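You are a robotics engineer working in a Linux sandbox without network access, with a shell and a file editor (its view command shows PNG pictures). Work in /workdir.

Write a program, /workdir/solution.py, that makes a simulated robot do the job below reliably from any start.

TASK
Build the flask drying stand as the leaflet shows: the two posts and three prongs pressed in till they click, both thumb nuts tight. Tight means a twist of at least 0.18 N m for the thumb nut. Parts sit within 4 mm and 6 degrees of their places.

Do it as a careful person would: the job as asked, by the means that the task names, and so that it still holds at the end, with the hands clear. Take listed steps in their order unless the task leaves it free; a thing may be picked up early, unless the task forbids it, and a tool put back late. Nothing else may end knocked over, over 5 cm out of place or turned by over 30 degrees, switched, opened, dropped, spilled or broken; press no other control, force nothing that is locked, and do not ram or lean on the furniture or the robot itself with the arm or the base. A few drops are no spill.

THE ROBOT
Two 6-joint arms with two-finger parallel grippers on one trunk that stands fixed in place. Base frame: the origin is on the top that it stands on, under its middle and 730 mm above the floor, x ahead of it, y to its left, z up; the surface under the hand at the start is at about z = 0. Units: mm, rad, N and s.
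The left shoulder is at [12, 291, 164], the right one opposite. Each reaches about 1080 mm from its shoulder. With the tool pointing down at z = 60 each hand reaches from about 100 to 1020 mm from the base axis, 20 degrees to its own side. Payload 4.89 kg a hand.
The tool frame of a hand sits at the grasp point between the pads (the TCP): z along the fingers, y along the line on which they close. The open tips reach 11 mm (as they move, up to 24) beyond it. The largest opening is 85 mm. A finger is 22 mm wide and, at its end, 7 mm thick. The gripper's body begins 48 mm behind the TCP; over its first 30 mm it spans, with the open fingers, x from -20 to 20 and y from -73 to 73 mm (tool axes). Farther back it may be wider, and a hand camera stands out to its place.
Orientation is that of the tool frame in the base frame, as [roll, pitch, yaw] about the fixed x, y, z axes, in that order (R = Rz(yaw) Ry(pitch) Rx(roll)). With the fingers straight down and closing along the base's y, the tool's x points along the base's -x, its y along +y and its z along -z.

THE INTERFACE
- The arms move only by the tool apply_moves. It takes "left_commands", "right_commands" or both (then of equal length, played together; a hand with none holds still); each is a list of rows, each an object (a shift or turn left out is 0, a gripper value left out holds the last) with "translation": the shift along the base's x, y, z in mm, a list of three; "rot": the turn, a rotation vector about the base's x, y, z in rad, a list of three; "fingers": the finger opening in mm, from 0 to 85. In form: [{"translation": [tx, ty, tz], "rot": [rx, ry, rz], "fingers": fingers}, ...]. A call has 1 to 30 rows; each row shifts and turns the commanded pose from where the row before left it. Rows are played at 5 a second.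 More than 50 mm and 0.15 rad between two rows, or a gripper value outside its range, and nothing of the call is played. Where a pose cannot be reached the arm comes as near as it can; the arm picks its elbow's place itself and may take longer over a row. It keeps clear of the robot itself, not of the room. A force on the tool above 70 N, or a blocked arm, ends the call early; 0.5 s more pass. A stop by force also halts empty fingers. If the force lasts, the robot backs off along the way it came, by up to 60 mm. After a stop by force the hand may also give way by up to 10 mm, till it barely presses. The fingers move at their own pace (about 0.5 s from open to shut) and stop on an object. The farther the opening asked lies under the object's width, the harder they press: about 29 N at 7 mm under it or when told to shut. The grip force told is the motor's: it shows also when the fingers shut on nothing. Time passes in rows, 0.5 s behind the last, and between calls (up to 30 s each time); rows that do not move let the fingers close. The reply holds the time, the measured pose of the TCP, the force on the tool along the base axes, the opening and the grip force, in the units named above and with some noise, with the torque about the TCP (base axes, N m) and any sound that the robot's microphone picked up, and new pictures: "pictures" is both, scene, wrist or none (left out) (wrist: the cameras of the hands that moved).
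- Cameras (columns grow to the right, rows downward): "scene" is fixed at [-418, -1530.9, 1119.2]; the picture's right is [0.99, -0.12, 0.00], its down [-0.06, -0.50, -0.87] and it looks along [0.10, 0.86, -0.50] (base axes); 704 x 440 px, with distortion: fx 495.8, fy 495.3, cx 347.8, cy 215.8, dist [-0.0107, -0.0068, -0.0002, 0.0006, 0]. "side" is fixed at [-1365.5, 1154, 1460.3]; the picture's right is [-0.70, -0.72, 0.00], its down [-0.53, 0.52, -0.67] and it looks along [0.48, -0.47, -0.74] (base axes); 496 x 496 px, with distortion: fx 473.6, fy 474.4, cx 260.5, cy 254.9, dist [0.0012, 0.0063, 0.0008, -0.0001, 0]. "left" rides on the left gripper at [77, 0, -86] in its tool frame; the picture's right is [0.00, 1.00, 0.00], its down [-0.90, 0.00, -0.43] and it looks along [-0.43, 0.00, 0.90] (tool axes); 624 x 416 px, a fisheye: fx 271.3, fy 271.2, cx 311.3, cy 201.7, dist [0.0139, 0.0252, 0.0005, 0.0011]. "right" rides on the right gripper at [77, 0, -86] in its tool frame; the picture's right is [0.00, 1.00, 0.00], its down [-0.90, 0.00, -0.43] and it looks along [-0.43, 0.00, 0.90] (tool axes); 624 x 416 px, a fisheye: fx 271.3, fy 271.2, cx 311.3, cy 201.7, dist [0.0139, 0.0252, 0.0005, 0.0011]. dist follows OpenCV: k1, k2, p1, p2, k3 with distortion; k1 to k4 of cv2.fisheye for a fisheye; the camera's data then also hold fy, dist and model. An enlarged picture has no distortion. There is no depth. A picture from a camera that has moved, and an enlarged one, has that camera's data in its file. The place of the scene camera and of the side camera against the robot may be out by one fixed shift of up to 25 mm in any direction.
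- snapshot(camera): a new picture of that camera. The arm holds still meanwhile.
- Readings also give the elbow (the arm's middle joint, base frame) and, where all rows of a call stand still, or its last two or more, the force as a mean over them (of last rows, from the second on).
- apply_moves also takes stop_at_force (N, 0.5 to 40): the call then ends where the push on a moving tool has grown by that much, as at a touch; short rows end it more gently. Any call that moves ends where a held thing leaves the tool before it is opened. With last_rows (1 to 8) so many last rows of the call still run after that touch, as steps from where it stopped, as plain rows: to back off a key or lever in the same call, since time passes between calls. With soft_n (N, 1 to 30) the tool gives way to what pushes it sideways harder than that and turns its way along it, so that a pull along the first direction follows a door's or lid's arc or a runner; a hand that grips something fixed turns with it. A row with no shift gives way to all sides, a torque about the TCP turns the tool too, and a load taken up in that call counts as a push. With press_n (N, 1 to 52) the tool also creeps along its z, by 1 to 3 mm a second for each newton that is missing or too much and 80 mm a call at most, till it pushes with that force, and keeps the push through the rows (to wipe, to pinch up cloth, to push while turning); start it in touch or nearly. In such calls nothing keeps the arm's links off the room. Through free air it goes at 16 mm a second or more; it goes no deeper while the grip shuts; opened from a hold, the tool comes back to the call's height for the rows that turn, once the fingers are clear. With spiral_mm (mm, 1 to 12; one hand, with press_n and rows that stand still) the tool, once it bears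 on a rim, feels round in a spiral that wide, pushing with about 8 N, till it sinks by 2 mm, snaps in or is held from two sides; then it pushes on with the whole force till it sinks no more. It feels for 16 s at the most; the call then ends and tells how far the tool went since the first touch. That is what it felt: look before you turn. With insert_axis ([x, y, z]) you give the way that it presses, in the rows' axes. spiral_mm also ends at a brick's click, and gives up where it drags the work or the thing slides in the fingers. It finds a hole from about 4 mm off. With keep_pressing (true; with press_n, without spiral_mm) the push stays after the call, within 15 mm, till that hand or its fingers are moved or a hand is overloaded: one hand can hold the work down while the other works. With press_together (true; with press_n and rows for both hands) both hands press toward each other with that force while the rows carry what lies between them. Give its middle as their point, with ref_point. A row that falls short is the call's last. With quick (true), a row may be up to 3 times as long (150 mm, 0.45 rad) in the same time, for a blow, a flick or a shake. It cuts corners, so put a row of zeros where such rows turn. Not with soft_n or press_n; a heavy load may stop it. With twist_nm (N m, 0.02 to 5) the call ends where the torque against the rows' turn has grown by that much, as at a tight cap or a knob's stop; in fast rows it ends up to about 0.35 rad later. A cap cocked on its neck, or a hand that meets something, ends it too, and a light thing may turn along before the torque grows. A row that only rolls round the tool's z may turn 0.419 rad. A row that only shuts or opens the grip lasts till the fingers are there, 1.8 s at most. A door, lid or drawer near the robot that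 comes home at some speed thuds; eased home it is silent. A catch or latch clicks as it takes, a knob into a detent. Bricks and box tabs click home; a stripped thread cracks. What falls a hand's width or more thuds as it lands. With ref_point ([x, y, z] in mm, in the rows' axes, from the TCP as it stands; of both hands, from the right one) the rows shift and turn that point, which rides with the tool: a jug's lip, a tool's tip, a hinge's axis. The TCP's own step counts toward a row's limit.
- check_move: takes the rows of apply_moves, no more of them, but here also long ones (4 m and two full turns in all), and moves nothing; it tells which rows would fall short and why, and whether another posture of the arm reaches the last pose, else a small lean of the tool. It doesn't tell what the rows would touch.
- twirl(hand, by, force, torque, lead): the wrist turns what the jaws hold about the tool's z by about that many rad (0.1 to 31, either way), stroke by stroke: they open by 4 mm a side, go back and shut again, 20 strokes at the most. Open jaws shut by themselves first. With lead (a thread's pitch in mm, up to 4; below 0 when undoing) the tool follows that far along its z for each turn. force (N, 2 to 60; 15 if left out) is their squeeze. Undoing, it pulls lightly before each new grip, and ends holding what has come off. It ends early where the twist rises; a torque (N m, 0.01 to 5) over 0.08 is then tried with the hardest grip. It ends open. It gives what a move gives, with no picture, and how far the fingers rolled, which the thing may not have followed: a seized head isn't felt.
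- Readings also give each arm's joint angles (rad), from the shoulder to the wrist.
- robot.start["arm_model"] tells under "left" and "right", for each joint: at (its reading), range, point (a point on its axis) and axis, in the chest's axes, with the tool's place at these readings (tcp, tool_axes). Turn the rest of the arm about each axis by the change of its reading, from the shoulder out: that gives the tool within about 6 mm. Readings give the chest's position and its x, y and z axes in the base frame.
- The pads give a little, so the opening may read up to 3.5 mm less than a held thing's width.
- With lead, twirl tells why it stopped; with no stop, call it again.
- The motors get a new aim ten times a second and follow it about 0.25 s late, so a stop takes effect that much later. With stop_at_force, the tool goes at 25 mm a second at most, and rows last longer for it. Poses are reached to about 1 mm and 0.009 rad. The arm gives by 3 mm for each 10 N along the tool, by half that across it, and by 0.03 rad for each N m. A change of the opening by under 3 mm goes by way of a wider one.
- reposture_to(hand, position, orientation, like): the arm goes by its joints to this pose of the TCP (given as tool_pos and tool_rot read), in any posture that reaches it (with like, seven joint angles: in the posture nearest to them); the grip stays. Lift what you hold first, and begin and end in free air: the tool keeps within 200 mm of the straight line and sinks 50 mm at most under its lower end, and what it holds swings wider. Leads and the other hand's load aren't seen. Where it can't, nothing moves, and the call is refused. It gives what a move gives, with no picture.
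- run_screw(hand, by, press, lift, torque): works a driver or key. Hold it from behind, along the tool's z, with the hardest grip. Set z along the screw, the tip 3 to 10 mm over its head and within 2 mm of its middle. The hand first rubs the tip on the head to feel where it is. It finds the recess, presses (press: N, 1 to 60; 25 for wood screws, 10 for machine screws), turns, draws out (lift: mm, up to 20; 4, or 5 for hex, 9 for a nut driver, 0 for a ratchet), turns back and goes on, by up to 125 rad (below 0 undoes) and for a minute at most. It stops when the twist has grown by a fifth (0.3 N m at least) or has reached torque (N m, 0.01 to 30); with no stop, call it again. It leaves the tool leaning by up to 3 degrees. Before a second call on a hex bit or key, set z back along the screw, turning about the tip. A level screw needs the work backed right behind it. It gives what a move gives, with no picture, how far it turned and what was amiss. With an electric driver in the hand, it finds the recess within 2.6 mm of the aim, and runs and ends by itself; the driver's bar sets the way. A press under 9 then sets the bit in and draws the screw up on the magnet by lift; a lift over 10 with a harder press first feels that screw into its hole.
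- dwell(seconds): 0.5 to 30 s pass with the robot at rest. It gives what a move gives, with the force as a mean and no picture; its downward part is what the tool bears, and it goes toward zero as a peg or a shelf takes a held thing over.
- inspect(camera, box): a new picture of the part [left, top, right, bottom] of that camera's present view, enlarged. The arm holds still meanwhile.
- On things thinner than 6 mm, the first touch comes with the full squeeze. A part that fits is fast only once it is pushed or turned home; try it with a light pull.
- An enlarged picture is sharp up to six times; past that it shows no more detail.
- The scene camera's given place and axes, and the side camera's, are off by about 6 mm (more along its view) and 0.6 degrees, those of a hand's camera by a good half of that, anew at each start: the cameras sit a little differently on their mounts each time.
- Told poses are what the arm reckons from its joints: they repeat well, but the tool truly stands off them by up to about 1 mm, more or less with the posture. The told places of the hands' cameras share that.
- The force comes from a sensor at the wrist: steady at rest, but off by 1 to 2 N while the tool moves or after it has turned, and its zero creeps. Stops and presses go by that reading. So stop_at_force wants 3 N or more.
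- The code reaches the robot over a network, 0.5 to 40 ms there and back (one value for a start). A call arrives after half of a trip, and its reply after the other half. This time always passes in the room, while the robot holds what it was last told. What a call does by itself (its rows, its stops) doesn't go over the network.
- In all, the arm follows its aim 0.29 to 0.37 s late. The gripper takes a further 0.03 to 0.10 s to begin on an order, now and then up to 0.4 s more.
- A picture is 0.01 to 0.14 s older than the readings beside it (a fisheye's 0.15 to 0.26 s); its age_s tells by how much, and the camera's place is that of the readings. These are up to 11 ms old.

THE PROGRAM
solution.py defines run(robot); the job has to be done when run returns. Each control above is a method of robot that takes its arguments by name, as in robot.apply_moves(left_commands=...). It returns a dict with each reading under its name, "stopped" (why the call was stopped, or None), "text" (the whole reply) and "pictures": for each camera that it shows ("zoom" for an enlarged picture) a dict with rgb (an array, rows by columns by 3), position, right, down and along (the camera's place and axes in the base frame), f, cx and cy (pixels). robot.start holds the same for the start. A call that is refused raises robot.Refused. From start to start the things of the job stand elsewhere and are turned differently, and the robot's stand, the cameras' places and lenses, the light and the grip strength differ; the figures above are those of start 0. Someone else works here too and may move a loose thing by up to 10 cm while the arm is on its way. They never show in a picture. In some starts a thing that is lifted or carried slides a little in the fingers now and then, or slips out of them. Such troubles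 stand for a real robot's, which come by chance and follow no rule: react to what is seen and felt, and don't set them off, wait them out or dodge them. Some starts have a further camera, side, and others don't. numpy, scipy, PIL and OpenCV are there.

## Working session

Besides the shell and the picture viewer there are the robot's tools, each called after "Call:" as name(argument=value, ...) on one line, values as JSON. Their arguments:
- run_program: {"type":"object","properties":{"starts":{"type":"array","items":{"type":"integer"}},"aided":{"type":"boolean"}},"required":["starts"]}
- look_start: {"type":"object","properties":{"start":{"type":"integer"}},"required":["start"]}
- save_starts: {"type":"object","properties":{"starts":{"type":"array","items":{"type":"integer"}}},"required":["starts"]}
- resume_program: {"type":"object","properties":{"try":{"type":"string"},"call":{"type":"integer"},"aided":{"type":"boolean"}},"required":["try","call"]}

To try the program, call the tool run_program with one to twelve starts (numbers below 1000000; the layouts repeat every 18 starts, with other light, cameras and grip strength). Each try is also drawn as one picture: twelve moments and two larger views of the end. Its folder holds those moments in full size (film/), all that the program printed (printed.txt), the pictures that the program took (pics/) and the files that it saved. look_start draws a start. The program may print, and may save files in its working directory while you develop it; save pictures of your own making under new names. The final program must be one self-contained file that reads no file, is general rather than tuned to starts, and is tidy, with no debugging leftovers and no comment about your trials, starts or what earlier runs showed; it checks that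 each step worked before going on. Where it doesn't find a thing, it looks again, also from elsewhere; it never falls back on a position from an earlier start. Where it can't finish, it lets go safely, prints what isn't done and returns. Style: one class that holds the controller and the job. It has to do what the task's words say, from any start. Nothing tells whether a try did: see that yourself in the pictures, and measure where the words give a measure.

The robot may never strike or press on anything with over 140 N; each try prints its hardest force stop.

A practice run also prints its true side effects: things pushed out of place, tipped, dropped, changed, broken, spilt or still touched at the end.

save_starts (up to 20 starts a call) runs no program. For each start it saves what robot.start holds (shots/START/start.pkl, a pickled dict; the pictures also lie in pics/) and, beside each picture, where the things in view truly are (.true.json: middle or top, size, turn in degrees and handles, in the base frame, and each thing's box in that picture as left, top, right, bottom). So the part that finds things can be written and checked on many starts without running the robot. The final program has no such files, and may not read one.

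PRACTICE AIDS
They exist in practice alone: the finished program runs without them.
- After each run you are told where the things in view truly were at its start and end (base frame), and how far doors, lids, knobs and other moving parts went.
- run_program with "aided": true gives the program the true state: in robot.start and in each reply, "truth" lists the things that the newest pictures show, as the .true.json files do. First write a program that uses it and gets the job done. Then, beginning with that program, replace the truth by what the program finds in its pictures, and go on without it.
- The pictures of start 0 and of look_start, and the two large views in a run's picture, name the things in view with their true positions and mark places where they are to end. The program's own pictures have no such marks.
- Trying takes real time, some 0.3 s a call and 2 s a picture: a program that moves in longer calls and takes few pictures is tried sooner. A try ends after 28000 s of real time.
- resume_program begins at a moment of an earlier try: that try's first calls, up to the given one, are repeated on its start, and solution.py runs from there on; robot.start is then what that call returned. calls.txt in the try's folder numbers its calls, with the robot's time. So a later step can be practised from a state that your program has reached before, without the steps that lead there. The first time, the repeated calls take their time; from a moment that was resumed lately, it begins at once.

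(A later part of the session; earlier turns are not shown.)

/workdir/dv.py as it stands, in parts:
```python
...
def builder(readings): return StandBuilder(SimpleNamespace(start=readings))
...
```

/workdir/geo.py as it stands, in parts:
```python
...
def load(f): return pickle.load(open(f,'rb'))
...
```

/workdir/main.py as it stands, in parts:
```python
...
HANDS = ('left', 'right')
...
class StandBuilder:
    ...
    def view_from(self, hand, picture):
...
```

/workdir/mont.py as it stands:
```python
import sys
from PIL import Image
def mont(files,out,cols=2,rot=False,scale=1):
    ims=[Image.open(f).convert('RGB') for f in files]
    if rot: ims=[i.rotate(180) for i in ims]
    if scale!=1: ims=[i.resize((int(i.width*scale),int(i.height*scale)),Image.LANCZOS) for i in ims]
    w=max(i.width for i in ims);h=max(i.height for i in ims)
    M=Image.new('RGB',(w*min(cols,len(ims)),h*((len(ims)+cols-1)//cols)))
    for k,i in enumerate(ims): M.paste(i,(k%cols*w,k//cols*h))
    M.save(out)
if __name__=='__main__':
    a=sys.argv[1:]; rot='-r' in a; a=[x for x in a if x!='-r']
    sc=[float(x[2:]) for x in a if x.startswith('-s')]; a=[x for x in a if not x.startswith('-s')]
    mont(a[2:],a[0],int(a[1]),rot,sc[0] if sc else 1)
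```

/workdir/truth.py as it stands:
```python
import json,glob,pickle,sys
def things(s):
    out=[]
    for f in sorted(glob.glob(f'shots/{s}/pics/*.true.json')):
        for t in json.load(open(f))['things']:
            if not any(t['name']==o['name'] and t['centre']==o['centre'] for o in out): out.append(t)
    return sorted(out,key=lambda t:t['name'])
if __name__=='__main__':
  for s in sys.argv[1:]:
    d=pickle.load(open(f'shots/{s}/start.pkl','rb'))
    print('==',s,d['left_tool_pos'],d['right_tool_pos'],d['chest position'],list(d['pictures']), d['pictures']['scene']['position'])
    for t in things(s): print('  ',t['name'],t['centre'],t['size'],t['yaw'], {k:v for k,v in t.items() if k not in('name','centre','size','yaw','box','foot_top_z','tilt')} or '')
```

```bash
cd /workdir && head -250 runs/015_start0/log.txt | cut -c1-230
```

```text
#1 t2 mv5 l  [553.4, 91.7, 430.1] F [-0.2, 0.4, 0.5] Tz -0.02 g 85.3  
#2 t3 mv3 r  [548.6, -380.8, 430.1] F [-0.5, -0.4, -0.1] Tz 0.01 g 85.3  
> search leaflet base holder
 > park right
  #3 t5 mv8 r  [447.6, -522.3, 419.4] F [2.0, 0.7, -0.9] Tz 0.0 g 85.3  
 #4 t11 mv25 l  [419.4, 150.3, 429.6] F [0.1, 0.6, -3.4] Tz -0.01 g 85.3  
 #5 snapshot left 
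 > spot leaflet
  cand leaflet (None,) [(0.9, 627.0, -38.0), (0.7, 628.0, -57.0), (0.64, 644.0, -41.0)]
 < spot True at [627.4 -37.9 135. ] yaw -91.6 tilt 0.0 | TRUE d [ 2.4 -1.9  2. ] yaw -90.0 tilt 0 
 > spot base
  cand base (None,) [(0.96, 348.0, 53.0), (0.63, 390.0, 52.0), (0.61, 382.0, -6.0)]
  #6 inspect left [281, 83, 433, 235]
  fit base q 0.41 seen 1.00 moved [-1.1  -1.37  0.03] [-0.  0. 11.] 
 < spot False unknown 
 > spot holder
  cand holder (None,) [(0.97, 426.0, -389.0), (0.96, 400.0, -290.0), (0.73, 439.0, -435.0)]
  #7 inspect left [500, 87, 621, 208]
  fit holder q 0.50 seen 1.00 moved [-1.54 -2.67  0.01] [-0.  0. 10.] 
  #8 inspect left [494, 108, 587, 201]
  fit holder q 0.58 seen 1.00 moved [-0.09 -2.28  0.02] [ 0.  1. 12.] 
  #9 inspect left [506, 86, 623, 203]
  fit holder q 0.32 seen 1.00 moved [-2.17 -4.15  0.01] [0. 0. 4.] 
 < spot False unknown 
 > park right
  #10 t14 mv3 r  [446.8, -522.2, 419.6] F [1.8, 0.7, -1.0] Tz 0.02 g 85.3  
 #11 t21 mv30 l  [401.5, 150.5, 429.3] F [0.6, 0.3, 1.3] Tz -0.01 g 85.3  
 #12 t23 mv6 l  [399.2, 150.0, 429.8] F [0.2, -0.2, 1.9] Tz 0.01 g 85.3  
 #13 snapshot left 
 > spot base
  cand base (None,) [(0.96, 353.0, 50.0), (0.67, 369.0, -27.0), (0.63, 405.0, 58.0)]
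  #14 inspect left [251, 0, 418, 167]
  fit base q 0.46 seen 0.99 moved [-1.86  0.78  0.05] [-0.  0.  6.] 
 < spot False unknown 
 > spot holder
  cand holder (None,) [(0.49, 301.0, 143.0), (0.49, 311.0, 77.0), (0.47, 413.0, -42.0)]
 < spot False unknown 
 > park left
  #15 t27 mv12 l  [447.2, 522.5, 419.5] F [0.0, -0.3, 0.9] Tz 0.0 g 85.3  
 #16 t34 mv30 r  [460.2, -242.2, 428.3] F [-5.8, -3.5, 2.7] Tz -0.01 g 85.3  
 #17 t37 mv12 r  [420.6, -149.7, 429.4] F [-6.3, -4.2, 2.8] Tz -0.01 g 85.3  
 #18 snapshot right 
 > spot base
  cand base (None,) [(0.96, 349.0, 59.0), (0.63, 398.0, 63.0), (0.63, 324.0, 54.0)]
  #19 inspect right [134, 82, 284, 232]
  fit base q 0.77 seen 1.00 moved [-0.72 -4.48  0.1 ] [  0.   0. -14.] 
 < spot True at [348.   54.4  26.1] yaw -82.0 tilt 0.0 | TRUE d [-2.   2.4  0.1] yaw -82.0 tilt 0 
 > spot holder
  cand holder (None,) [(0.97, 399.0, -281.0), (0.73, 435.0, -426.0), (0.67, 422.0, -382.0)]
  #20 inspect right [320, 71, 467, 218]
  fit holder q 0.70 seen 1.00 moved [-0.16 -2.09  0.1 ] [-1.  1. -3.] 
  #21 inspect right [392, 56, 542, 206]
  fit holder q 0.41 seen 1.00 moved [-1.62 -3.6   0.03] [ 0.  0. 10.] 
 < spot True at [ 399.3 -283.4    9.6] yaw -76.7 tilt 0.1 | TRUE d [-0.7 -0.4  0.6] yaw -77.0 tilt 0 
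> calibrate right
 > search base
 > park left
  #22 t42 mv14 l  [104.6, 818.2, 419.4] F [0.4, -0.5, 2.6] Tz 0.01 g 85.3  
 #23 t44 mv10 r  [302.7, 54.4, 235.2] F [-6.3, -4.8, 2.7] Tz 0.0 g 85.3  
 #24 snapshot right 
 > spot base 25
  cand base (25,) [(0.96, 350.0, 54.0), (0.55, 352.0, 38.0), (0.55, 364.0, 56.0)]
  #25 inspect right [179, 0, 435, 256]
  fit base q 0.56 seen 1.00 moved [-0.4  -1.52  0.06] [-0.  0. -7.] 
 < spot False at [348.   54.4  26.1] yaw -82.0 tilt 0.0 | TRUE d [-2.   2.4  0.1] yaw -82.0 tilt 0 
 > spot base 130
  cand base (130,) [(0.96, 351.0, 54.0), (0.68, 422.0, 12.0), (0.67, 362.0, 60.0)]
  #26 inspect right [179, 0, 434, 255]
  fit base q 0.58 seen 1.00 moved [-0.9  -1.86  0.08] [-0.  0. -5.] 
 < spot False at [348.   54.4  26.1] yaw -82.0 tilt 0.0 | TRUE d [-2.   2.4  0.1] yaw -82.0 tilt 0 
 #27 inspect right [178, 0, 433, 255]
 > park left
 #28 t48 mv14 r  [347.8, 99.1, 235.1] F [-4.8, -3.7, 1.9] Tz 0.01 g 85.3  
 #29 snapshot right 
 > spot base 25
  cand base (25,) [(0.96, 351.0, 52.0), (0.81, 352.0, 41.0), (0.54, 365.0, 59.0)]
  #30 inspect right [175, 0, 428, 253]
  fit base q 0.57 seen 0.99 moved [-0.59 -1.43  0.05] [-0.  0. -5.] 
  #31 inspect right [177, 0, 426, 249]
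  fit base q 0.35 seen 0.96 moved [-0.47  4.64  0.02] [ 0.  0. 37.] 
 < spot False at [348.   54.4  26.1] yaw -82.0 tilt 0.0 | TRUE d [-2.   2.4  0.1] yaw -82.0 tilt 0 
 > spot base 130
  cand base (130,) [(0.96, 352.0, 52.0), (0.73, 352.0, 40.0), (0.67, 361.0, -32.0)]
  #32 inspect right [174, 0, 427, 253]
  fit base q 0.54 seen 0.99 moved [-1.48 -2.11  0.08] [ -0.   0. -12.] 
  #33 inspect right [177, 0, 425, 248]
  fit base q 0.21 seen 0.96 moved [-0.35  3.55 -0.  ] [ 0. -0. 22.] 
 < spot False at [348.   54.4  26.1] yaw -82.0 tilt 0.0 | TRUE d [-2.   2.4  0.1] yaw -82.0 tilt 0 
 #34 inspect right [178, 0, 429, 251]
 > park left
 #35 t51 mv9 r  [379.6, 86.2, 370.0] F [-2.5, -1.7, 0.9] Tz -0.01 g 85.3  
 #36 snapshot right 
 > spot base 25
  cand base (25,) [(0.96, 350.0, 49.0), (0.56, 350.0, 64.0), (0.51, 333.0, 46.0)]
  #37 inspect right [207, 0, 406, 199]
  fit base q 0.58 seen 1.00 moved [0.01 0.46 0.11] [-0. -0. -3.] 
 < spot False at [348.   54.4  26.1] yaw -82.0 tilt 0.0 | TRUE d [-2.   2.4  0.1] yaw -82.0 tilt 0 
 > spot base 130
  cand base (130,) [(0.96, 351.0, 50.0), (0.59, 286.0, 120.0), (0.58, 404.0, 58.0)]
  #38 inspect right [207, 0, 406, 199]
  fit base q 0.57 seen 1.00 moved [-0.29 -0.23  0.11] [-0. -0.  3.] 
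 < spot False at [348.   54.4  26.1] yaw -82.0 tilt 0.0 | TRUE d [-2.   2.4  0.1] yaw -82.0 tilt 0 
 #39 inspect right [210, 0, 409, 199]
 > park left
 #40 t54 mv9 r  [393.0, 54.6, 235.3] F [-0.1, -0.5, -0.1] Tz 0.02 g 85.3  
 #41 snapshot right 
 > spot base 25
  cand base (25,) [(0.96, 349.0, 49.0), (0.55, 350.0, 35.0), (0.54, 347.0, 67.0)]
  #42 inspect right [175, 0, 430, 255]
  fit base q 0.52 seen 1.00 moved [0.04 0.52 0.05] [ 0.  0. -2.] 
 < spot False at [348.   54.4  26.1] yaw -82.0 tilt 0.0 | TRUE d [-2.   2.4  0.1] yaw -82.0 tilt 0 
 > spot base 130
  cand base (130,) [(0.96, 349.0, 50.0), (0.66, 282.0, 116.0), (0.62, 366.0, 43.0)]
  #43 inspect right [175, 0, 430, 255]
  fit base q 0.49 seen 1.00 moved [-0.66  0.18  0.05] [ 0.  0. -5.] 
 < spot False at [348.   54.4  26.1] yaw -82.0 tilt 0.0 | TRUE d [-2.   2.4  0.1] yaw -82.0 tilt 0 
 #44 inspect right [179, 0, 434, 255]
 > park left
 #45 t58 mv14 r  [348.3, 8.8, 235.1] F [4.7, 2.1, -1.6] Tz 0.03 g 85.3  
 #46 snapshot right 
 > spot base 25
  cand base (25,) [(0.96, 347.0, 51.0), (0.79, 347.0, 61.0), (0.54, 332.0, 49.0)]
  #47 inspect right [177, 0, 428, 251]
  fit base q 0.51 seen 1.00 moved [-0.1   0.57  0.09] [-0.  0.  3.] 
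  #48 inspect right [173, 0, 431, 258]
  fit base q 0.22 seen 0.99 moved [ 0.31 -3.92  0.01] [  0.   0. -30.] 
 < spot False at [348.   54.4  26.1] yaw -82.0 tilt 0.0 | TRUE d [-2.   2.4  0.1] yaw -82.0 tilt 0 
 > spot base 130
  cand base (130,) [(0.96, 348.0, 52.0), (0.68, 337.0, 116.0), (0.65, 334.0, 128.0)]
  #49 inspect right [177, 0, 428, 251]
  fit base q 0.50 seen 1.00 moved [-0.92 -0.29  0.08] [-0.  0.  5.] 
 < spot False at [348.   54.4  26.1] yaw -82.0 tilt 0.0 | TRUE d [-2.   2.4  0.1] yaw -82.0 tilt 0 
 #50 inspect right [177, 0, 429, 252]
 fit base q 0.95 seen 1.00 moved [ 1.4  -2.96  0.  ] [-0.  1.  5.] mount [-1.38  1.69  4.4   0.55  2.51 -2.29]
> calibrate left
 > search base
 > park right
  #51 t66 mv30 r  [227.0, -803.9, 398.2] F [6.1, 2.8, -1.2] Tz -0.01 g 85.3  
  #52 t67 mv5 r  [104.3, -817.1, 419.1] F [5.0, 2.3, -1.3] Tz 0.03 g 85.3  
 #53 t74 mv30 l  [318.1, 83.2, 370.5] F [0.5, 0.3, 2.9] Tz -0.01 g 85.3  
 #54 snapshot left 
 > spot base 25
  cand base (25,) [(0.96, 354.0, 54.0), (0.55, 367.0, 59.0), (0.44, 355.0, 36.0)]
  #55 inspect left [213, 0, 409, 196]
  fit base q 0.36 seen 1.00 moved [-0.3  0.1  0. ] [-0. -0. -5.] 
 < spot False at [349.4  51.4  26.1] yaw -81.7 tilt 0.1 | TRUE d [-0.6 -0.6  0.1] yaw -82.0 tilt 0 
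 > spot base 130
  cand base (130,) [(0.96, 355.0, 53.0), (0.62, 414.0, -47.0), (0.61, 387.0, 49.0)]
  #56 inspect left [213, 0, 409, 196]
  fit base q 0.41 seen 1.00 moved [-1.66  0.05  0.03] [ 0. -0. -8.] 
 < spot False at [349.4  51.4  26.1] yaw -81.7 tilt 0.1 | TRUE d [-0.6 -0.6  0.1] yaw -82.0 tilt 0 
 #57 inspect left [216, 0, 412, 196]
 > park right
 #58 t78 mv14 l  [380.9, 83.5, 369.9] F [-0.6, -0.2, 1.5] Tz 0.0 g 85.3  
 #59 snapshot left 
 > spot base 25
  cand base (25,) [(0.96, 350.0, 47.0), (0.54, 352.0, 62.0), (0.54, 366.0, 53.0)]
  #60 inspect left [208, 0, 408, 200]
  fit base q 0.45 seen 1.00 moved [ 0.04 -0.21  0.01] [0. 0. 1.] 
 < spot False at [349.4  51.4  26.1] yaw -81.7 tilt 0.1 | TRUE d [-0.6 -0.6  0.1] yaw -82.0 tilt 0 
 > spot base 130
  cand base (130,) [(0.96, 351.0, 48.0), (0.6, 404.0, 57.0), (0.59, 355.0, 75.0)]
  #61 inspect left [208, 0, 408, 200]
  fit base q 0.38 seen 1.00 moved [-0.23 -0.01  0.03] [-0. -0.  2.] 
 < spot False at [349.4  51.4  26.1] yaw -81.7 tilt 0.1 | TRUE d [-0.6 -0.6  0.1] yaw -82.0 tilt 0 
 #62 inspect left [210, 0, 409, 199]
 > park right
 #63 t82 mv16 l  [381.1, 19.1, 369.9] F [-0.1, 0.2, -1.4] Tz -0.01 g 85.3  
 #64 snapshot left 
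 > spot base 25
  cand base (25,) [(0.96, 345.0, 49.0), (0.55, 355.0, 60.0), (0.54, 344.0, 65.0)]
  #65 inspect left [212, 0, 409, 197]
  fit base q 0.54 seen 1.00 moved [ 0.69 -0.59  0.04] [-0.  0.  4.] 
 < spot False at [349.4  51.4  26.1] yaw -81.7 tilt 0.1 | TRUE d [-0.6 -0.6  0.1] yaw -82.0 tilt 0 
 > spot base 130
  cand base (130,) [(0.96, 346.0, 50.0), (0.6, 340.0, 114.0), (0.6, 401.0, 59.0)]
  #66 inspect left [212, 0, 409, 197]
  fit base q 0.54 seen 1.00 moved [-0.52 -0.64  0.03] [0. 0. 3.] 
 < spot False at [349.4  51.4  26.1] yaw -81.7 tilt 0.1 | TRUE d [-0.6 -0.6  0.1] yaw -82.0 tilt 0 
 #67 inspect left [215, 0, 411, 196]
 > park right
 #68 t85 mv9 l  [349.6, 7.2, 235.0] F [0.1, 0.6, -2.5] Tz -0.01 g 85.3  
 #69 snapshot left 
 > spot base 25
  cand base (25,) [(0.96, 346.0, 51.0), (0.63, 345.0, 64.0), (0.55, 331.0, 49.0)]
  #70 inspect left [175, 0, 427, 252]
  fit base q 0.35 seen 1.00 moved [-1.14 -0.03  0.02] [ 0.  0. 10.] 
 < spot False at [349.4  51.4  26.1] yaw -81.7 tilt 0.1 | TRUE d [-0.6 -0.6  0.1] yaw -82.0 tilt 0 
 > spot base 130
  cand base (130,) [(0.96, 346.0, 51.0), (0.69, 343.0, 65.0), (0.68, 334.0, 122.0)]
  #71 inspect left [174, 0, 427, 253]
  fit base q 0.34 seen 1.00 moved [-1.18 -0.25  0.01] [-0.  0. -2.] 
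 < spot False at [349.4  51.4  26.1] yaw -81.7 tilt 0.1 | TRUE d [-0.6 -0.6  0.1] yaw -82.0 tilt 0 
 #72 inspect left [177, 0, 430, 253]
 > park right
 #73 t89 mv14 l  [304.7, 50.8, 235.1] F [0.3, 0.5, -3.4] Tz -0.03 g 85.3  
 #74 snapshot left 
 > spot base 25
  cand base (25,) [(0.96, 351.0, 56.0), (0.65, 362.0, 58.0), (0.55, 353.0, 40.0)]
  #75 inspect left [174, 0, 430, 256]
  fit base q 0.34 seen 1.00 moved [-0.75 -0.15  0.04] [0. 0. 2.] 
 < spot False at [349.4  51.4  26.1] yaw -81.7 tilt 0.1 | TRUE d [-0.6 -0.6  0.1] yaw -82.0 tilt 0 
 > spot base 130
  cand base (130,) [(0.96, 352.0, 56.0), (0.64, 387.0, -7.0), (0.64, 435.0, 68.0)]
  #76 inspect left [173, 0, 430, 257]
  fit base q 0.34 seen 1.00 moved [-1.07  0.6  -0.01] [0. 0. 2.] 
 < spot False at [349.4  51.4  26.1] yaw -81.7 tilt 0.1 | TRUE d [-0.6 -0.6  0.1] yaw -82.0 tilt 0 
 #77 inspect left [178, 0, 434, 256]
 fit base q 0.94 seen 1.00 moved [-0.14  0.04  0.  ] [-0.  0.  4.] mount [-4.83  3.86 11.53  2.07  7.45 -4.86]
> search leaflet base holder grid shelf cup nut 1 nut 2 post 1 post 2 prong 1 prong 2 prong 3
 > park right
 #78 t92 mv10 l  [419.3, 150.5, 430.5] F [0.0, 0.6, -3.2] Tz -0.03 g 85.3  
 #79 snapshot left 
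 > spot grid
  cand grid (None,) [(0.96, 183.0, 262.0), (0.79, 184.0, 240.0), (0.77, 182.0, 283.0)]
  #80 inspect left [208, 181, 308, 281]
  fit grid q 1.00 seen 1.00 moved [-2.85 -0.9  -0.1 ] [ -1.  -0. -11.] 
 < spot True at [180.4 260.6   4.9] yaw 92.9 tilt 0.0 | TRUE d [-0.6 -2.4 -0.1] yaw -87.0 tilt 0 
 > spot shelf
  cand shelf (None,) [(0.98, 514.0, 392.0), (0.81, 527.0, 413.0), (0.8, 186.0, -681.0)]
  #81 inspect left [122, 18, 247, 143]
  fit shelf q 0.96 seen 1.00 moved [-1.81 -2.9   0.03] [ 0. -0. -0.] 
 < spot True at [512.4 389.    5. ] yaw 57.7 tilt 0.0 | TRUE d [-1.6  0.   0. ] yaw -123.0 tilt 0 
 > spot cup
  cand cup (None,) [(0.87, 283.0, -148.0), (0.84, 296.0, -133.0), (0.83, 269.0, -170.0)]
  #82 inspect left [426, 169, 496, 239]
  fit cup q 0.05 seen 1.00 moved [-3.75  0.31  0.  ] [-0. -0. -1.] 
  #83 inspect left [421, 163, 491, 233]
  fit cup q 0.09 seen 1.00 moved [-2.31  2.22 -0.  ] [-0. -0. -1.] 
  #84 inspect left [433, 176, 503, 246]
  fit cup q 0.80 seen 1.00 moved [-3.22  5.37 -0.07] [ 0. -0. -9.] 
 < spot True at [ 265.4 -164.3   34.9] yaw -0.5 tilt 0.0 | TRUE d [ 2.4 -1.3 -0.1] yaw -110.0 tilt 0 
 > spot nut 1
  cand nut 1 (None,) [(0.98, 293.0, -237.0), (0.97, 564.0, -336.0), (0.92, 368.0, -168.0)]
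  #85 inspect left [447, 154, 517, 224]
  fit nut 1 q 0.77 seen 1.00 moved [-1.6  -0.71  0.  ] [0. 0. 3.] 
  #86 inspect left [502, 39, 572, 109]
  fit nut 1 q 0.85 seen 0.83 moved [-0.06  2.11 -0.  ] [-0. -0.  5.] 
 < spot True at [ 564.2 -334.1    9. ] yaw 0.3 tilt 0.0 | TRUE d [ 3.2 -0.1 -0. ] yaw 146.0 tilt 0 
 > spot nut 2
  cand nut 2 (None,) [(0.98, 293.0, -237.0), (0.92, 368.0, -168.0), (0.91, 142.0, -436.0)]
  #87 inspect left [447, 154, 517, 224]
  fit nut 2 q 0.78 seen 1.00 moved [-1.6  -0.71  0.  ] [-0.  0.  1.] 
  #88 inspect left [489, 206, 559, 276]
  fit nut 2 q 0.00 seen 0.65 moved [0. 0. 0.] [0. 0. 0.] 
 < spot True at [ 291.8 -237.5    9. ] yaw 0.1 tilt 0.0 | TRUE d [ 2.8 -0.5  0. ] yaw -122.0 tilt 0 
> mount grid
 > search base
 > pick grid
  > search grid
```

```bash
cd /workdir && cat > lg.sh <<'EOF'
#!/bin/bash
# lg.sh run from to : compact log
f=$(ls -d /workdir/runs/$1*)/log.txt
sed -n "${2:-1},${3:-\$}p" $f | grep -v -E "^ *(> (search|park|track|spot|measure_in_hand|measure_base|let_go)|#[0-9]+ inspect)" | grep -v -E "^ *#[0-9]+ t[0-9]+ mv[0-9]+ [lr]  .* g [0-9.]+ *$" | sed -E 's/^ +//; s/stopped in row [0-9]+ \([a-z]+ hand\): //; s/the force on the tool changed by as much.*/touch/; s/ +/ /g; s/\[ /[/g' | cut -c1-${W:-210}
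EOF
chmod +x lg.sh; ./lg.sh 015 248 480
```

```text
> pick grid
plan grid ('right', array([180., 261., 23.]), 'tilt 0', 'cost 0.6') 0.1s
#94 snapshot right 
fit grid q 1.00 seen 1.00 moved [-0.08 2.09 0.06] [-0. -0. -4.] 
< track True at [180.4 262.7 5. ] yaw 92.7 tilt 0.0 | TRUE d [-0.6 -0.3 -0. ] yaw -87.0 tilt 0 
#97 snapshot right 
fit grid q 0.99 seen 1.00 moved [-0.2 0.22 0.03] [-0. -0. 1.] 
< track True at [180.2 262.9 5. ] yaw 92.8 tilt 0.0 | TRUE d [-0.8 -0.1 -0. ] yaw -87.0 tilt 0 
> grasp grid right
#100 t124 mv8 r {'stop_at_force': 7} [180.4, 263.1, 23.1] F [0.0, 0.0, -0.2] Tz 0.0 g 73.9 
> set_down grid right base
#105 snapshot right 
fit grid q 0.98 seen 0.80 moved [-0.7 -0.1 -0.27] [5. 3. -3.] 
< measure_in_hand None at [308.3 75.8 213.6] yaw 98.2 tilt 0.5 | TRUE d [-0.7 -0.2 -0.4] yaw -82.0 tilt 0 inhand [0.21 0.73 23.48] pitch 0.1
fit base q 0.89 seen 0.35 moved [-0.24 0.11 0.04] [-0. 0. -4.] 
< track True at [349.1 51.6 26.1] yaw -81.7 tilt 0.1 | TRUE d [-0.9 -0.4 0.1] yaw -82.0 tilt 0 
#108 snapshot right 
fit grid q 0.99 seen 0.80 moved [0.12 -0.11 0.12] [-6. -1. 1.] 
< measure_in_hand None at [309.2 76.3 55.5] yaw 98.2 tilt 0.1 | TRUE d [-0.8 0.3 -0.5] yaw -82.0 tilt 0 inhand [0.34 0.62 23.36] pitch -0.2
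> insert grid right True
#110 t137 mv13 r {'stop_at_force': 4.5} [309.9, 76.7, 47.3] F [-0.1, -0.9, -0.3] Tz -0.02 g 56.1 STOP touch
#111 t139 mv5 r {'press_n': 6} [310.1, 76.6, 47.2] F [-0.4, -0.8, 5.4] Tz -0.03 g 56.1 
#115 snapshot right 
> mount cup
> pick cup
plan cup ('right', array([265., -164., 60.]), 'tilt 0', 'cost 0.3') 0.9s
#119 snapshot right 
fit cup q 0.97 seen 1.00 moved [-2.49 0.44 0.05] [-0. 0. 11.] 
< track True at [262.9 -163.8 35. ] yaw 0.1 tilt 0.0 | TRUE d [-0.1 -0.8 -0. ] yaw -110.0 tilt 0 
#122 snapshot right 
fit cup q 0.89 seen 1.00 moved [0.52 0.12 0.19] [-0. 1. 3.] 
< track True at [263.5 -163.7 35.2] yaw -0.4 tilt 0.0 | TRUE d [0.5 -0.7 0.2] yaw -110.0 tilt 0 
> grasp cup right
#128 t164 mv11 r {'stop_at_force': 7} [263.8, -162.8, 60.0] F [-0.5, 0.0, 0.1] Tz 0.0 g 66.4 
> set_down cup right base
#133 snapshot right 
fit cup q 0.83 seen 0.70 moved [-0.03 -0.31 -0.66] [4. -1. 0.] 
< measure_in_hand None at [327.6 -49.2 242.4] yaw 8.5 tilt 0.2 | TRUE d [-0.4 -1.2 -0.6] yaw -101.0 tilt 0 inhand [-1.19 0. 60.68] pitch -0.2
fit base q 0.89 seen 0.59 moved [0.09 -0.53 -0.02] [0. 0. 1.] 
< track True at [349.2 51. 26.1] yaw -81.7 tilt 0.1 | TRUE d [-0.8 -1. 0.1] yaw -82.0 tilt 0 
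#139 snapshot right 
fit cup q 0.80 seen 0.69 moved [0.61 1.54 0.76] [7. -3. -0.] 
< measure_in_hand None at [327.7 -48.7 78.9] yaw 8.4 tilt 0.5 | TRUE d [0.7 0.3 -0.1] yaw -101.0 tilt 0 inhand [0.46 0. 59.91] pitch -0.7
fit base q 0.84 seen 0.43 moved [0.04 0.42 0.07] [-0. 0. -1.] 
< track True at [349.2 51.5 26.2] yaw -81.7 tilt 0.1 | TRUE d [-0.8 -0.5 0.2] yaw -82.0 tilt 0 
> insert cup right True
#143 t182 mv9 r {'stop_at_force': 4.5} [327.5, -49.5, 84.3] F [0.1, 0.6, 0.3] Tz 0.0 g 47.2 STOP touch
#144 t184 mv5 r {'press_n': 6} [327.6, -49.4, 84.2] F [-0.7, -1.0, 5.5] Tz 0.0 g 47.2 
#148 snapshot right 
> mount post 1
> pick post 1
plan post 1 ('right', array([376., -186., 115.]), 'tilt 0', 'cost 0.3') 0.1s
#152 snapshot right 
fit holder q 0.71 seen 0.86 moved [0.84 -0.39 -0.07] [0. -0. 2.] 
cand holder (25,) [(0.83, 399.0, -282.0), (0.21, 394.0, -294.0), (0.19, 376.0, -300.0)]
fit holder q 0.71 seen 0.86 moved [1.04 -2.29 -0.07] [0. 0. 15.] 
< spot True at [400.1 -283.8 9.5] yaw -76.6 tilt 0.0 | TRUE d [0.1 -0.8 0.5] yaw -77.0 tilt 0 
< track True at [400.1 -283.8 9.5] yaw -76.6 tilt 0.0 | TRUE d [0.1 -0.8 0.5] yaw -77.0 tilt 0 
fit post 1 q 0.67 seen 1.00 moved [-0.23 -0.04 -0.04] [0. -0. 4.] 
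< track True at [376.7 -186.6 78. ] yaw -76.4 tilt 0.0 | TRUE d [-1.3 -0.6 -0. ] yaw -77.0 tilt 0 
#157 snapshot right 
fit holder q 0.73 seen 0.64 moved [0.23 0.34 -0.02] [-0. -0. -6.] 
cand holder (25,) [(0.73, 397.0, -280.0), (0.22, 382.0, -261.0), (0.21, 409.0, -272.0)]
fit holder q 0.74 seen 0.64 moved [2.85 -3.51 -0.02] [-0. -0. 17.] 
< spot True at [400.3 -283.5 9.5] yaw -76.9 tilt 0.0 | TRUE d [0.3 -0.5 0.5] yaw -77.0 tilt 0 
< track True at [400.3 -283.5 9.5] yaw -76.9 tilt 0.0 | TRUE d [0.3 -0.5 0.5] yaw -77.0 tilt 0 
fit post 1 q 0.78 seen 1.00 moved [-0.76 0.04 -0.04] [-0. -0. 2.] 
< track True at [376.6 -186. 77.9] yaw -76.6 tilt 0.1 | TRUE d [-1.4 -0. -0.1] yaw -77.0 tilt 0 
> grasp post 1 right
#160 t206 mv19 r {'stop_at_force': 7} [376.7, -185.7, 116.1] F [-0.1, 0.1, 0.5] Tz 0.0 g 32.3 
> set_down post 1 right base
#165 snapshot right 
fit post 1 q 0.35 seen 0.53 moved [-0.4 -0.12 0.36] [6. 3. -0.] 
< measure_in_hand None at [380.4 157.9 281.5] yaw -81.9 tilt 0.3 | TRUE d [-0.6 -0.1 -0.5] yaw -82.0 tilt 0 inhand [0.11 -0.08 111.32] pitch 0.1
fit base q 0.90 seen 0.58 moved [0.47 -0.68 0.06] [0. 0. -0.] 
< track True at [349.7 50.8 26.2] yaw -81.7 tilt 0.1 | TRUE d [-0.3 -1.2 0.2] yaw -82.0 tilt 0 
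#168 snapshot right 
fit post 1 q 0.48 seen 0.56 moved [-0.21 -0.82 -0.81] [7. 3. -0.] 
< measure_in_hand None at [380. 156.3 134.9] yaw -81.9 tilt 0.1 | TRUE d [0. 0.3 1.9] yaw -82.0 tilt 0 inhand [0.11 -0.08 111.32] pitch 0.1
fit base q 0.91 seen 0.42 moved [0.41 0.14 -0.01] [-0. -0. 2.] 
< track True at [350.1 50.9 26.2] yaw -81.6 tilt 0.1 | TRUE d [0.1 -1.1 0.2] yaw -82.0 tilt 0 
> insert post 1 right True
#170 t221 mv19 r {'stop_at_force': 4.5} [380.2, 157.6, 137.1] F [0.3, 1.9, -1.2] Tz 0.0 g 14.1 STOP touch
#171 t223 mv5 r {'press_n': 12} [380.3, 157.5, 137.1] F [-1.8, 2.3, 10.5] Tz -0.02 g 14.1 
#175 snapshot right 
> mount post 2
> pick post 2
plan post 2 ('right', array([389., -235., 115.]), 'tilt 0', 'cost 0.4') 0.1s
#178 snapshot right 
fit holder q 0.70 seen 1.00 moved [-0.09 -0.16 -0.08] [0. 2. 6.] 
cand holder (25,) [(0.96, 399.0, -283.0), (0.2, 403.0, -301.0), (0.19, 420.0, -287.0)]
fit holder q 0.71 seen 1.00 moved [1.17 -0.27 -0.09] [0. 2. 8.] 
< spot True at [400.2 -283.7 9.4] yaw -76.6 tilt 0.1 | TRUE d [0.2 -0.7 0.4] yaw -77.0 tilt 0 
< track True at [400.2 -283.7 9.4] yaw -76.6 tilt 0.1 | TRUE d [0.2 -0.7 0.4] yaw -77.0 tilt 0 
fit post 2 q 0.84 seen 1.00 moved [0.25 -0. -0.06] [-0. 0. 2.] 
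< track True at [389. -235. 77.9] yaw -76.4 tilt 0.1 | TRUE d [0. -0. -0.1] yaw -77.0 tilt 0 
#183 snapshot right 
fit holder q 0.66 seen 0.92 moved [0.07 0.04 -0.02] [1. 1. 2.] 
cand holder (25,) [(0.96, 401.0, -283.0), (0.39, 404.0, -300.0), (0.27, 399.0, -265.0)]
fit holder q 0.65 seen 0.92 moved [-0.3 -0.62 -0.03] [1. 1. -19.] 
< spot True at [400.3 -283.6 9.4] yaw -76.4 tilt 0.2 | TRUE d [0.3 -0.6 0.4] yaw -77.0 tilt 0 
< track True at [400.3 -283.6 9.4] yaw -76.4 tilt 0.2 | TRUE d [0.3 -0.6 0.4] yaw -77.0 tilt 0 
fit post 2 q 0.83 seen 1.00 moved [0.11 -0.12 -0.11] [0. -0. -2.] 
< track True at [389.2 -235.2 77.8] yaw -76.4 tilt 0.2 | TRUE d [0.2 -0.2 -0.2] yaw -77.0 tilt 0 
> grasp post 2 right
#188 t243 mv19 r {'stop_at_force': 7} [390.1, -235.3, 115.9] F [-0.1, 0.0, -0.2] Tz -0.01 g 31.9 
#191 t247 mv4 r [389.9, -235.5, 241.8] F [0.3, 0.1, 1.0] Tz 0.01 g 0.0 STOP the held thing left the tool; the commanded pose is now the measured one 
```

```bash
cd /workdir && sed -i 's/changed by as much\.\*/changed by as much.{0,60}/' lg.sh && grep -n -E "^ *#(16[0-9]|17[0-5]|18[6-9]|19[0-3]) " runs/015_start0/log.txt | cut -c1-260; ls runs/015_start0/pics | tail -3; python3 mont.py -s0.8 v/a.png 3 runs/015_start0/pics/{157,165,168,175,183}_right.png
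```

```text
404:   #160 t206 mv19 r {'stop_at_force': 7} [376.7, -185.7, 116.1] F [-0.1, 0.1, 0.5] Tz 0.0 g 32.3  
405:   #161 t207 mv2 r  [376.8, -185.7, 116.2] F [0.1, -0.3, 0.4] Tz 0.0 g 14.1  
406:   #162 t209 mv7 r  [376.4, -185.5, 188.6] F [-0.1, 0.0, -0.8] Tz -0.02 g 14.1  
407:   #163 t210 mv4 r  [376.1, -186.1, 318.8] F [-0.1, 0.2, -0.7] Tz -0.01 g 14.1  
411:  #164 t213 mv12 r  [380.6, 158.0, 319.8] F [-0.2, 0.1, -0.6] Tz -0.01 g 14.1  
412:  #165 snapshot right 
418:    #166 inspect right [242, 0, 442, 200]
421:  #167 t216 mv9 r  [380.0, 156.6, 173.2] F [0.2, -0.2, -0.3] Tz -0.01 g 14.1  
422:  #168 snapshot right 
429:  #169 t217 mv3 r  [380.1, 156.6, 168.9] F [0.0, 0.1, -0.3] Tz -0.01 g 14.1  
431:   #170 t221 mv19 r {'stop_at_force': 4.5} [380.2, 157.6, 137.1] F [0.3, 1.9, -1.2] Tz 0.0 g 14.1 STOP stopped in row 19 (right hand): the force on the tool changed by as much as was asked; the commanded pose now  HEARD snap
432:   #171 t223 mv5 r {'press_n': 12} [380.3, 157.5, 137.1] F [-1.8, 2.3, 10.5] Tz -0.02 g 14.1  
434:  #172 t225 mv2 r  [380.3, 157.6, 137.0] F [-0.4, 0.0, 0.0] Tz 0.0 g 31.9  
435:  #173 t226 mv6 r  [379.9, 156.9, 198.6] F [0.0, 0.1, -0.3] Tz -0.01 g 31.9  
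436:  #174 t227 mv1 r  [379.8, 156.3, 231.7] F [-0.6, -0.2, -0.5] Tz -0.02 g 31.9  
437: #175 snapshot right 
472:   #186 inspect right [274, 185, 344, 255]
476:   #187 t238 mv3 r  [389.9, -235.5, 187.7] F [8.6, 5.5, -3.3] Tz 0.01 g 31.9  
477:   #188 t243 mv19 r {'stop_at_force': 7} [390.1, -235.3, 115.9] F [-0.1, 0.0, -0.2] Tz -0.01 g 31.9  
478:   #189 t244 mv2 r  [390.1, -235.3, 115.9] F [0.1, -0.3, 0.7] Tz -0.01 g 14.1  
479:   #190 t246 mv7 r  [389.6, -235.4, 188.9] F [-0.1, -0.4, -0.4] Tz 0.0 g 10.7  
480:   #191 t247 mv4 r  [389.9, -235.5, 241.8] F [0.3, 0.1, 1.0] Tz 0.01 g 0.0 STOP stopped in row 4 (right hand): the held thing left the tool; the commanded pose is now the measured one 
487:   #192 t254 mv30 r  [421.2, -172.6, 380.7] F [-9.7, -5.9, 3.0] Tz -0.02 g 0.0  
488:   #193 t257 mv13 r  [419.7, -150.2, 429.5] F [-10.6, -6.1, 3.8] Tz -0.03 g 0.0  
655_zoom.png
656_zoom.json
656_zoom.pngTraceback (most recent call last):
  File "/workdir/mont.py", line 14, in <module>
    mont(a[2:],a[0],int(a[1]),rot,sc[0] if sc else 1)
    ~~~~^^^^^^^^^^^^^^^^^^^^^^^^^^^^^^^^^^^^^^^^^^^^^
  File "/workdir/mont.py", line 4, in mont
    ims=[Image.open(f).convert('RGB') for f in files]
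         ~~~~~~~~~~^^^
    fp = builtins.open(filename, "rb")
FileNotFoundError: [Errno 2] No such file or directory: 'runs/015_start0/pics/157_right.png'
```

View /workdir/v/a.png

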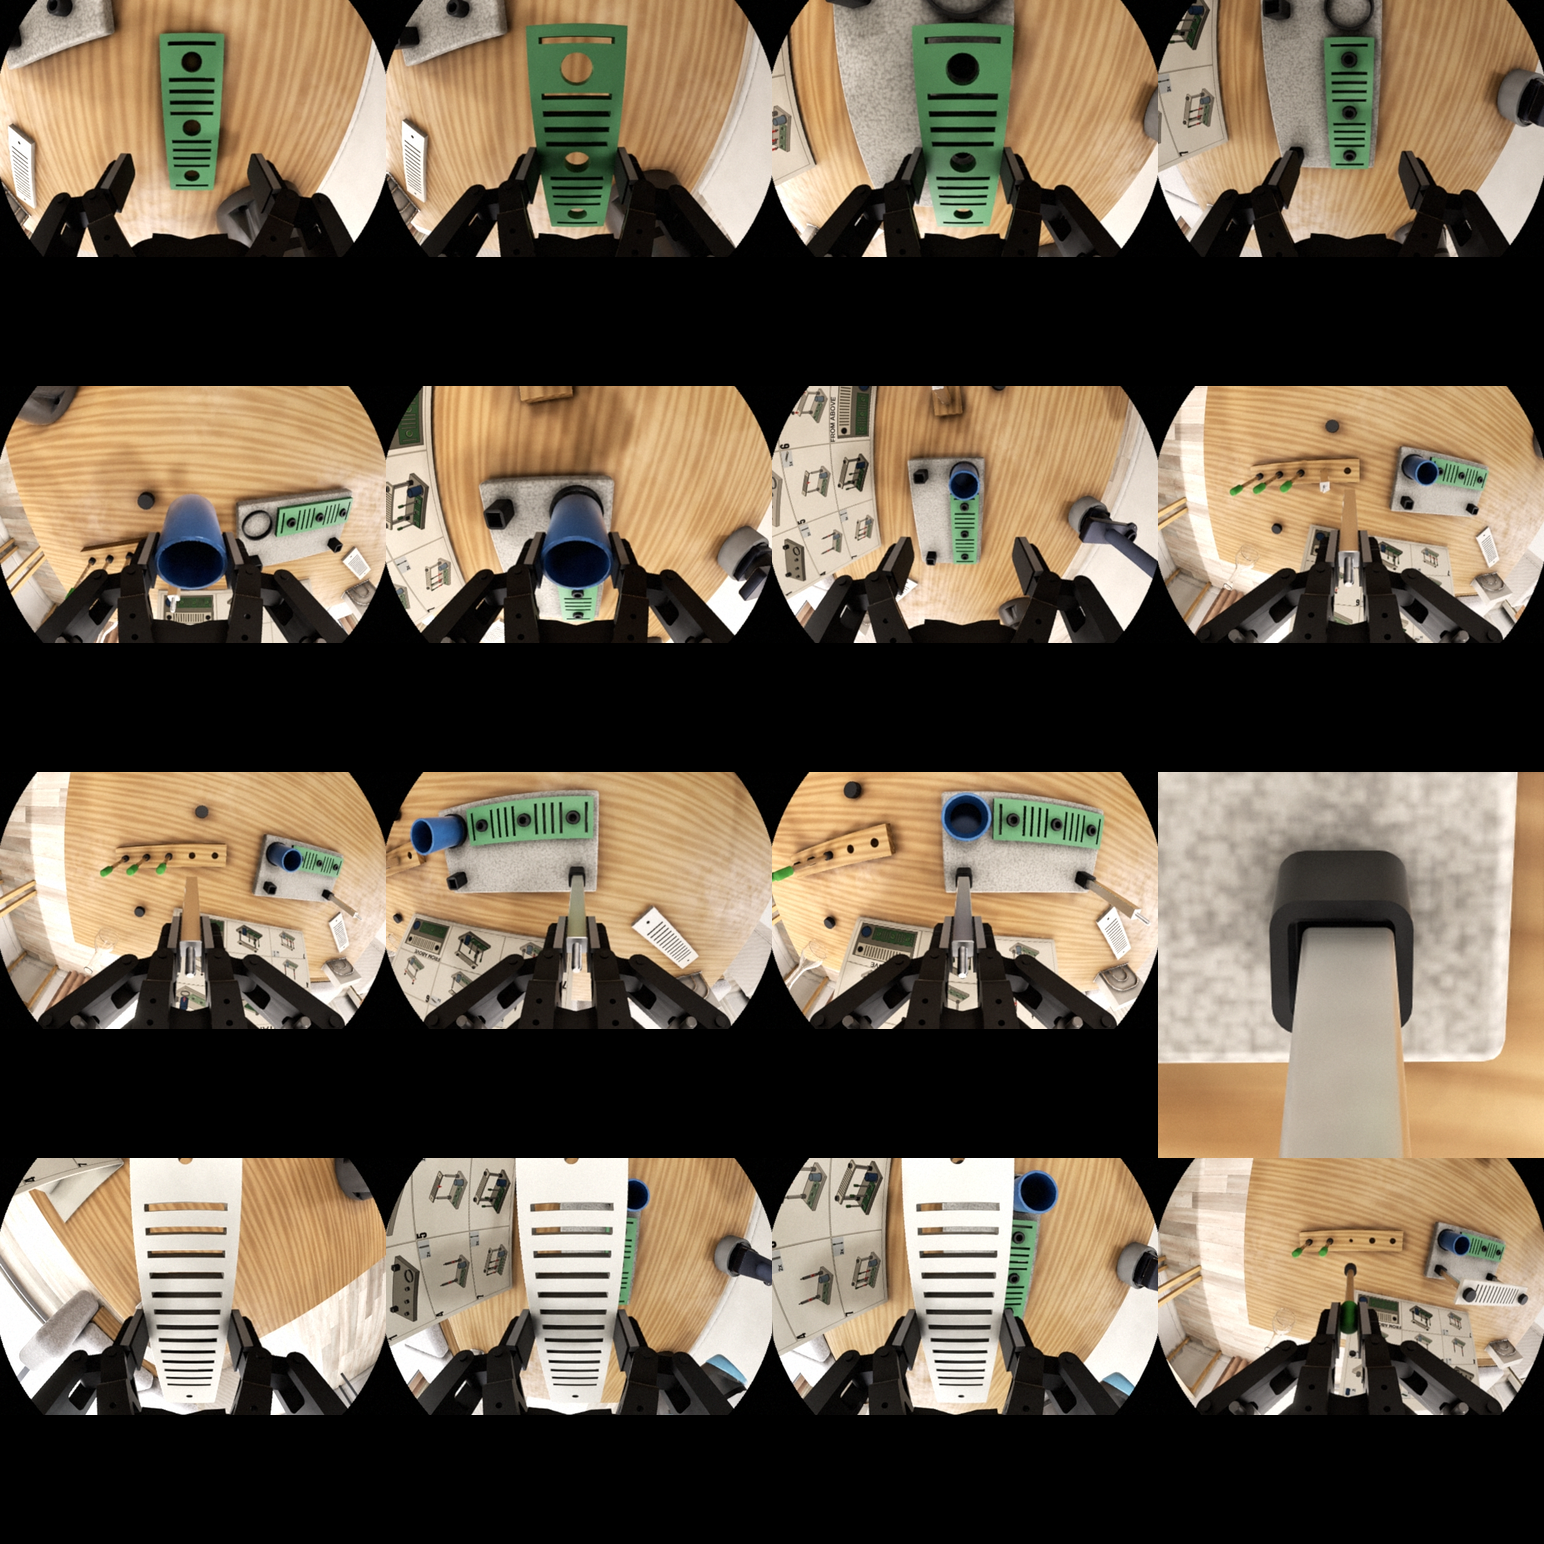

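```bash
cd /workdir && cat >> dv.py <<'EOF'
class Run:
    def __init__(r,key):
        r.dir=sorted(glob.glob('/workdir/runs/%s*'%key))[0]; r.states=pickle.load(open(r.dir+'/states.pkl','rb'))
        fs=sorted([f for f in glob.glob(r.dir+'/pics/*.png') if not os.path.basename(f).startswith('000')],key=lambda f:int(os.path.basename(f).split('_')[0]))
        ks=[k for k in sorted(r.states) if 'truth' in r.states[k]]
        r.files=dict(zip(ks,fs))
    def pic(r,n):
        p=json.load(open(r.files[n][:-3]+'json')); p['rgb']=cv2.imread(r.files[n])[:,:,::-1].copy(); return p
    def at(r,n):
        st=r.states[n]; s=builder(st['readings'])
        for k,(p,c) in st['things'].items():
            if k in s.things: s.things[k].pose,s.things[k].carrier=p,c
        s.mount_error=st['mount']; s.table_colour=dict(st['colour']); s.calibrated={h for h in HANDS if st['mount'][h].any()}
        return s,s.view_from(st['args']['camera'],r.pic(n))
    def truth(r,n):
        return next(r.states[k]['truth'] for k in sorted(r.states,reverse=True) if k<=n and r.states[k]['control']=='snapshot')
def sheet(ims,cols,scale=1,out='/workdir/v/a.png'):
    H=max(i.shape[0] for i in ims); ims=[np.pad(i,((0,H-i.shape[0]),(0,624-i.shape[1]),(0,0))) for i in ims]
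    ims+=[0*ims[0]]*(-len(ims)%cols)
    cv2.imwrite(out,cv2.resize(np.vstack([np.hstack(ims[i:i+cols]) for i in range(0,len(ims),cols)]),None,fx=scale,fy=scale,interpolation=cv2.INTER_AREA))
EOF
cat > sh.py <<'EOF'
# sh.py [-sSCALE] [-cCOLS] run n n n [run n n]...
from dv import *
sc,cols,ims=0.7,3,[]
for a in sys.argv[1:]:
    if a.startswith('-s'): sc=float(a[2:])
    elif a.startswith('-c'): cols=int(a[2:])
    elif a.startswith('r'): R=Run(a[1:])
    else:
        im=cv2.imread(R.files[int(a)]); cv2.putText(im,R.dir.split('/')[-1]+' #'+a,(5,18),0,0.6,(0,0,255),2); ims.append(im)
sheet(ims,cols,sc)
EOF
python3 sh.py -s0.8 r015 157 165 168 175 183 152
```

```text
(no output)
```

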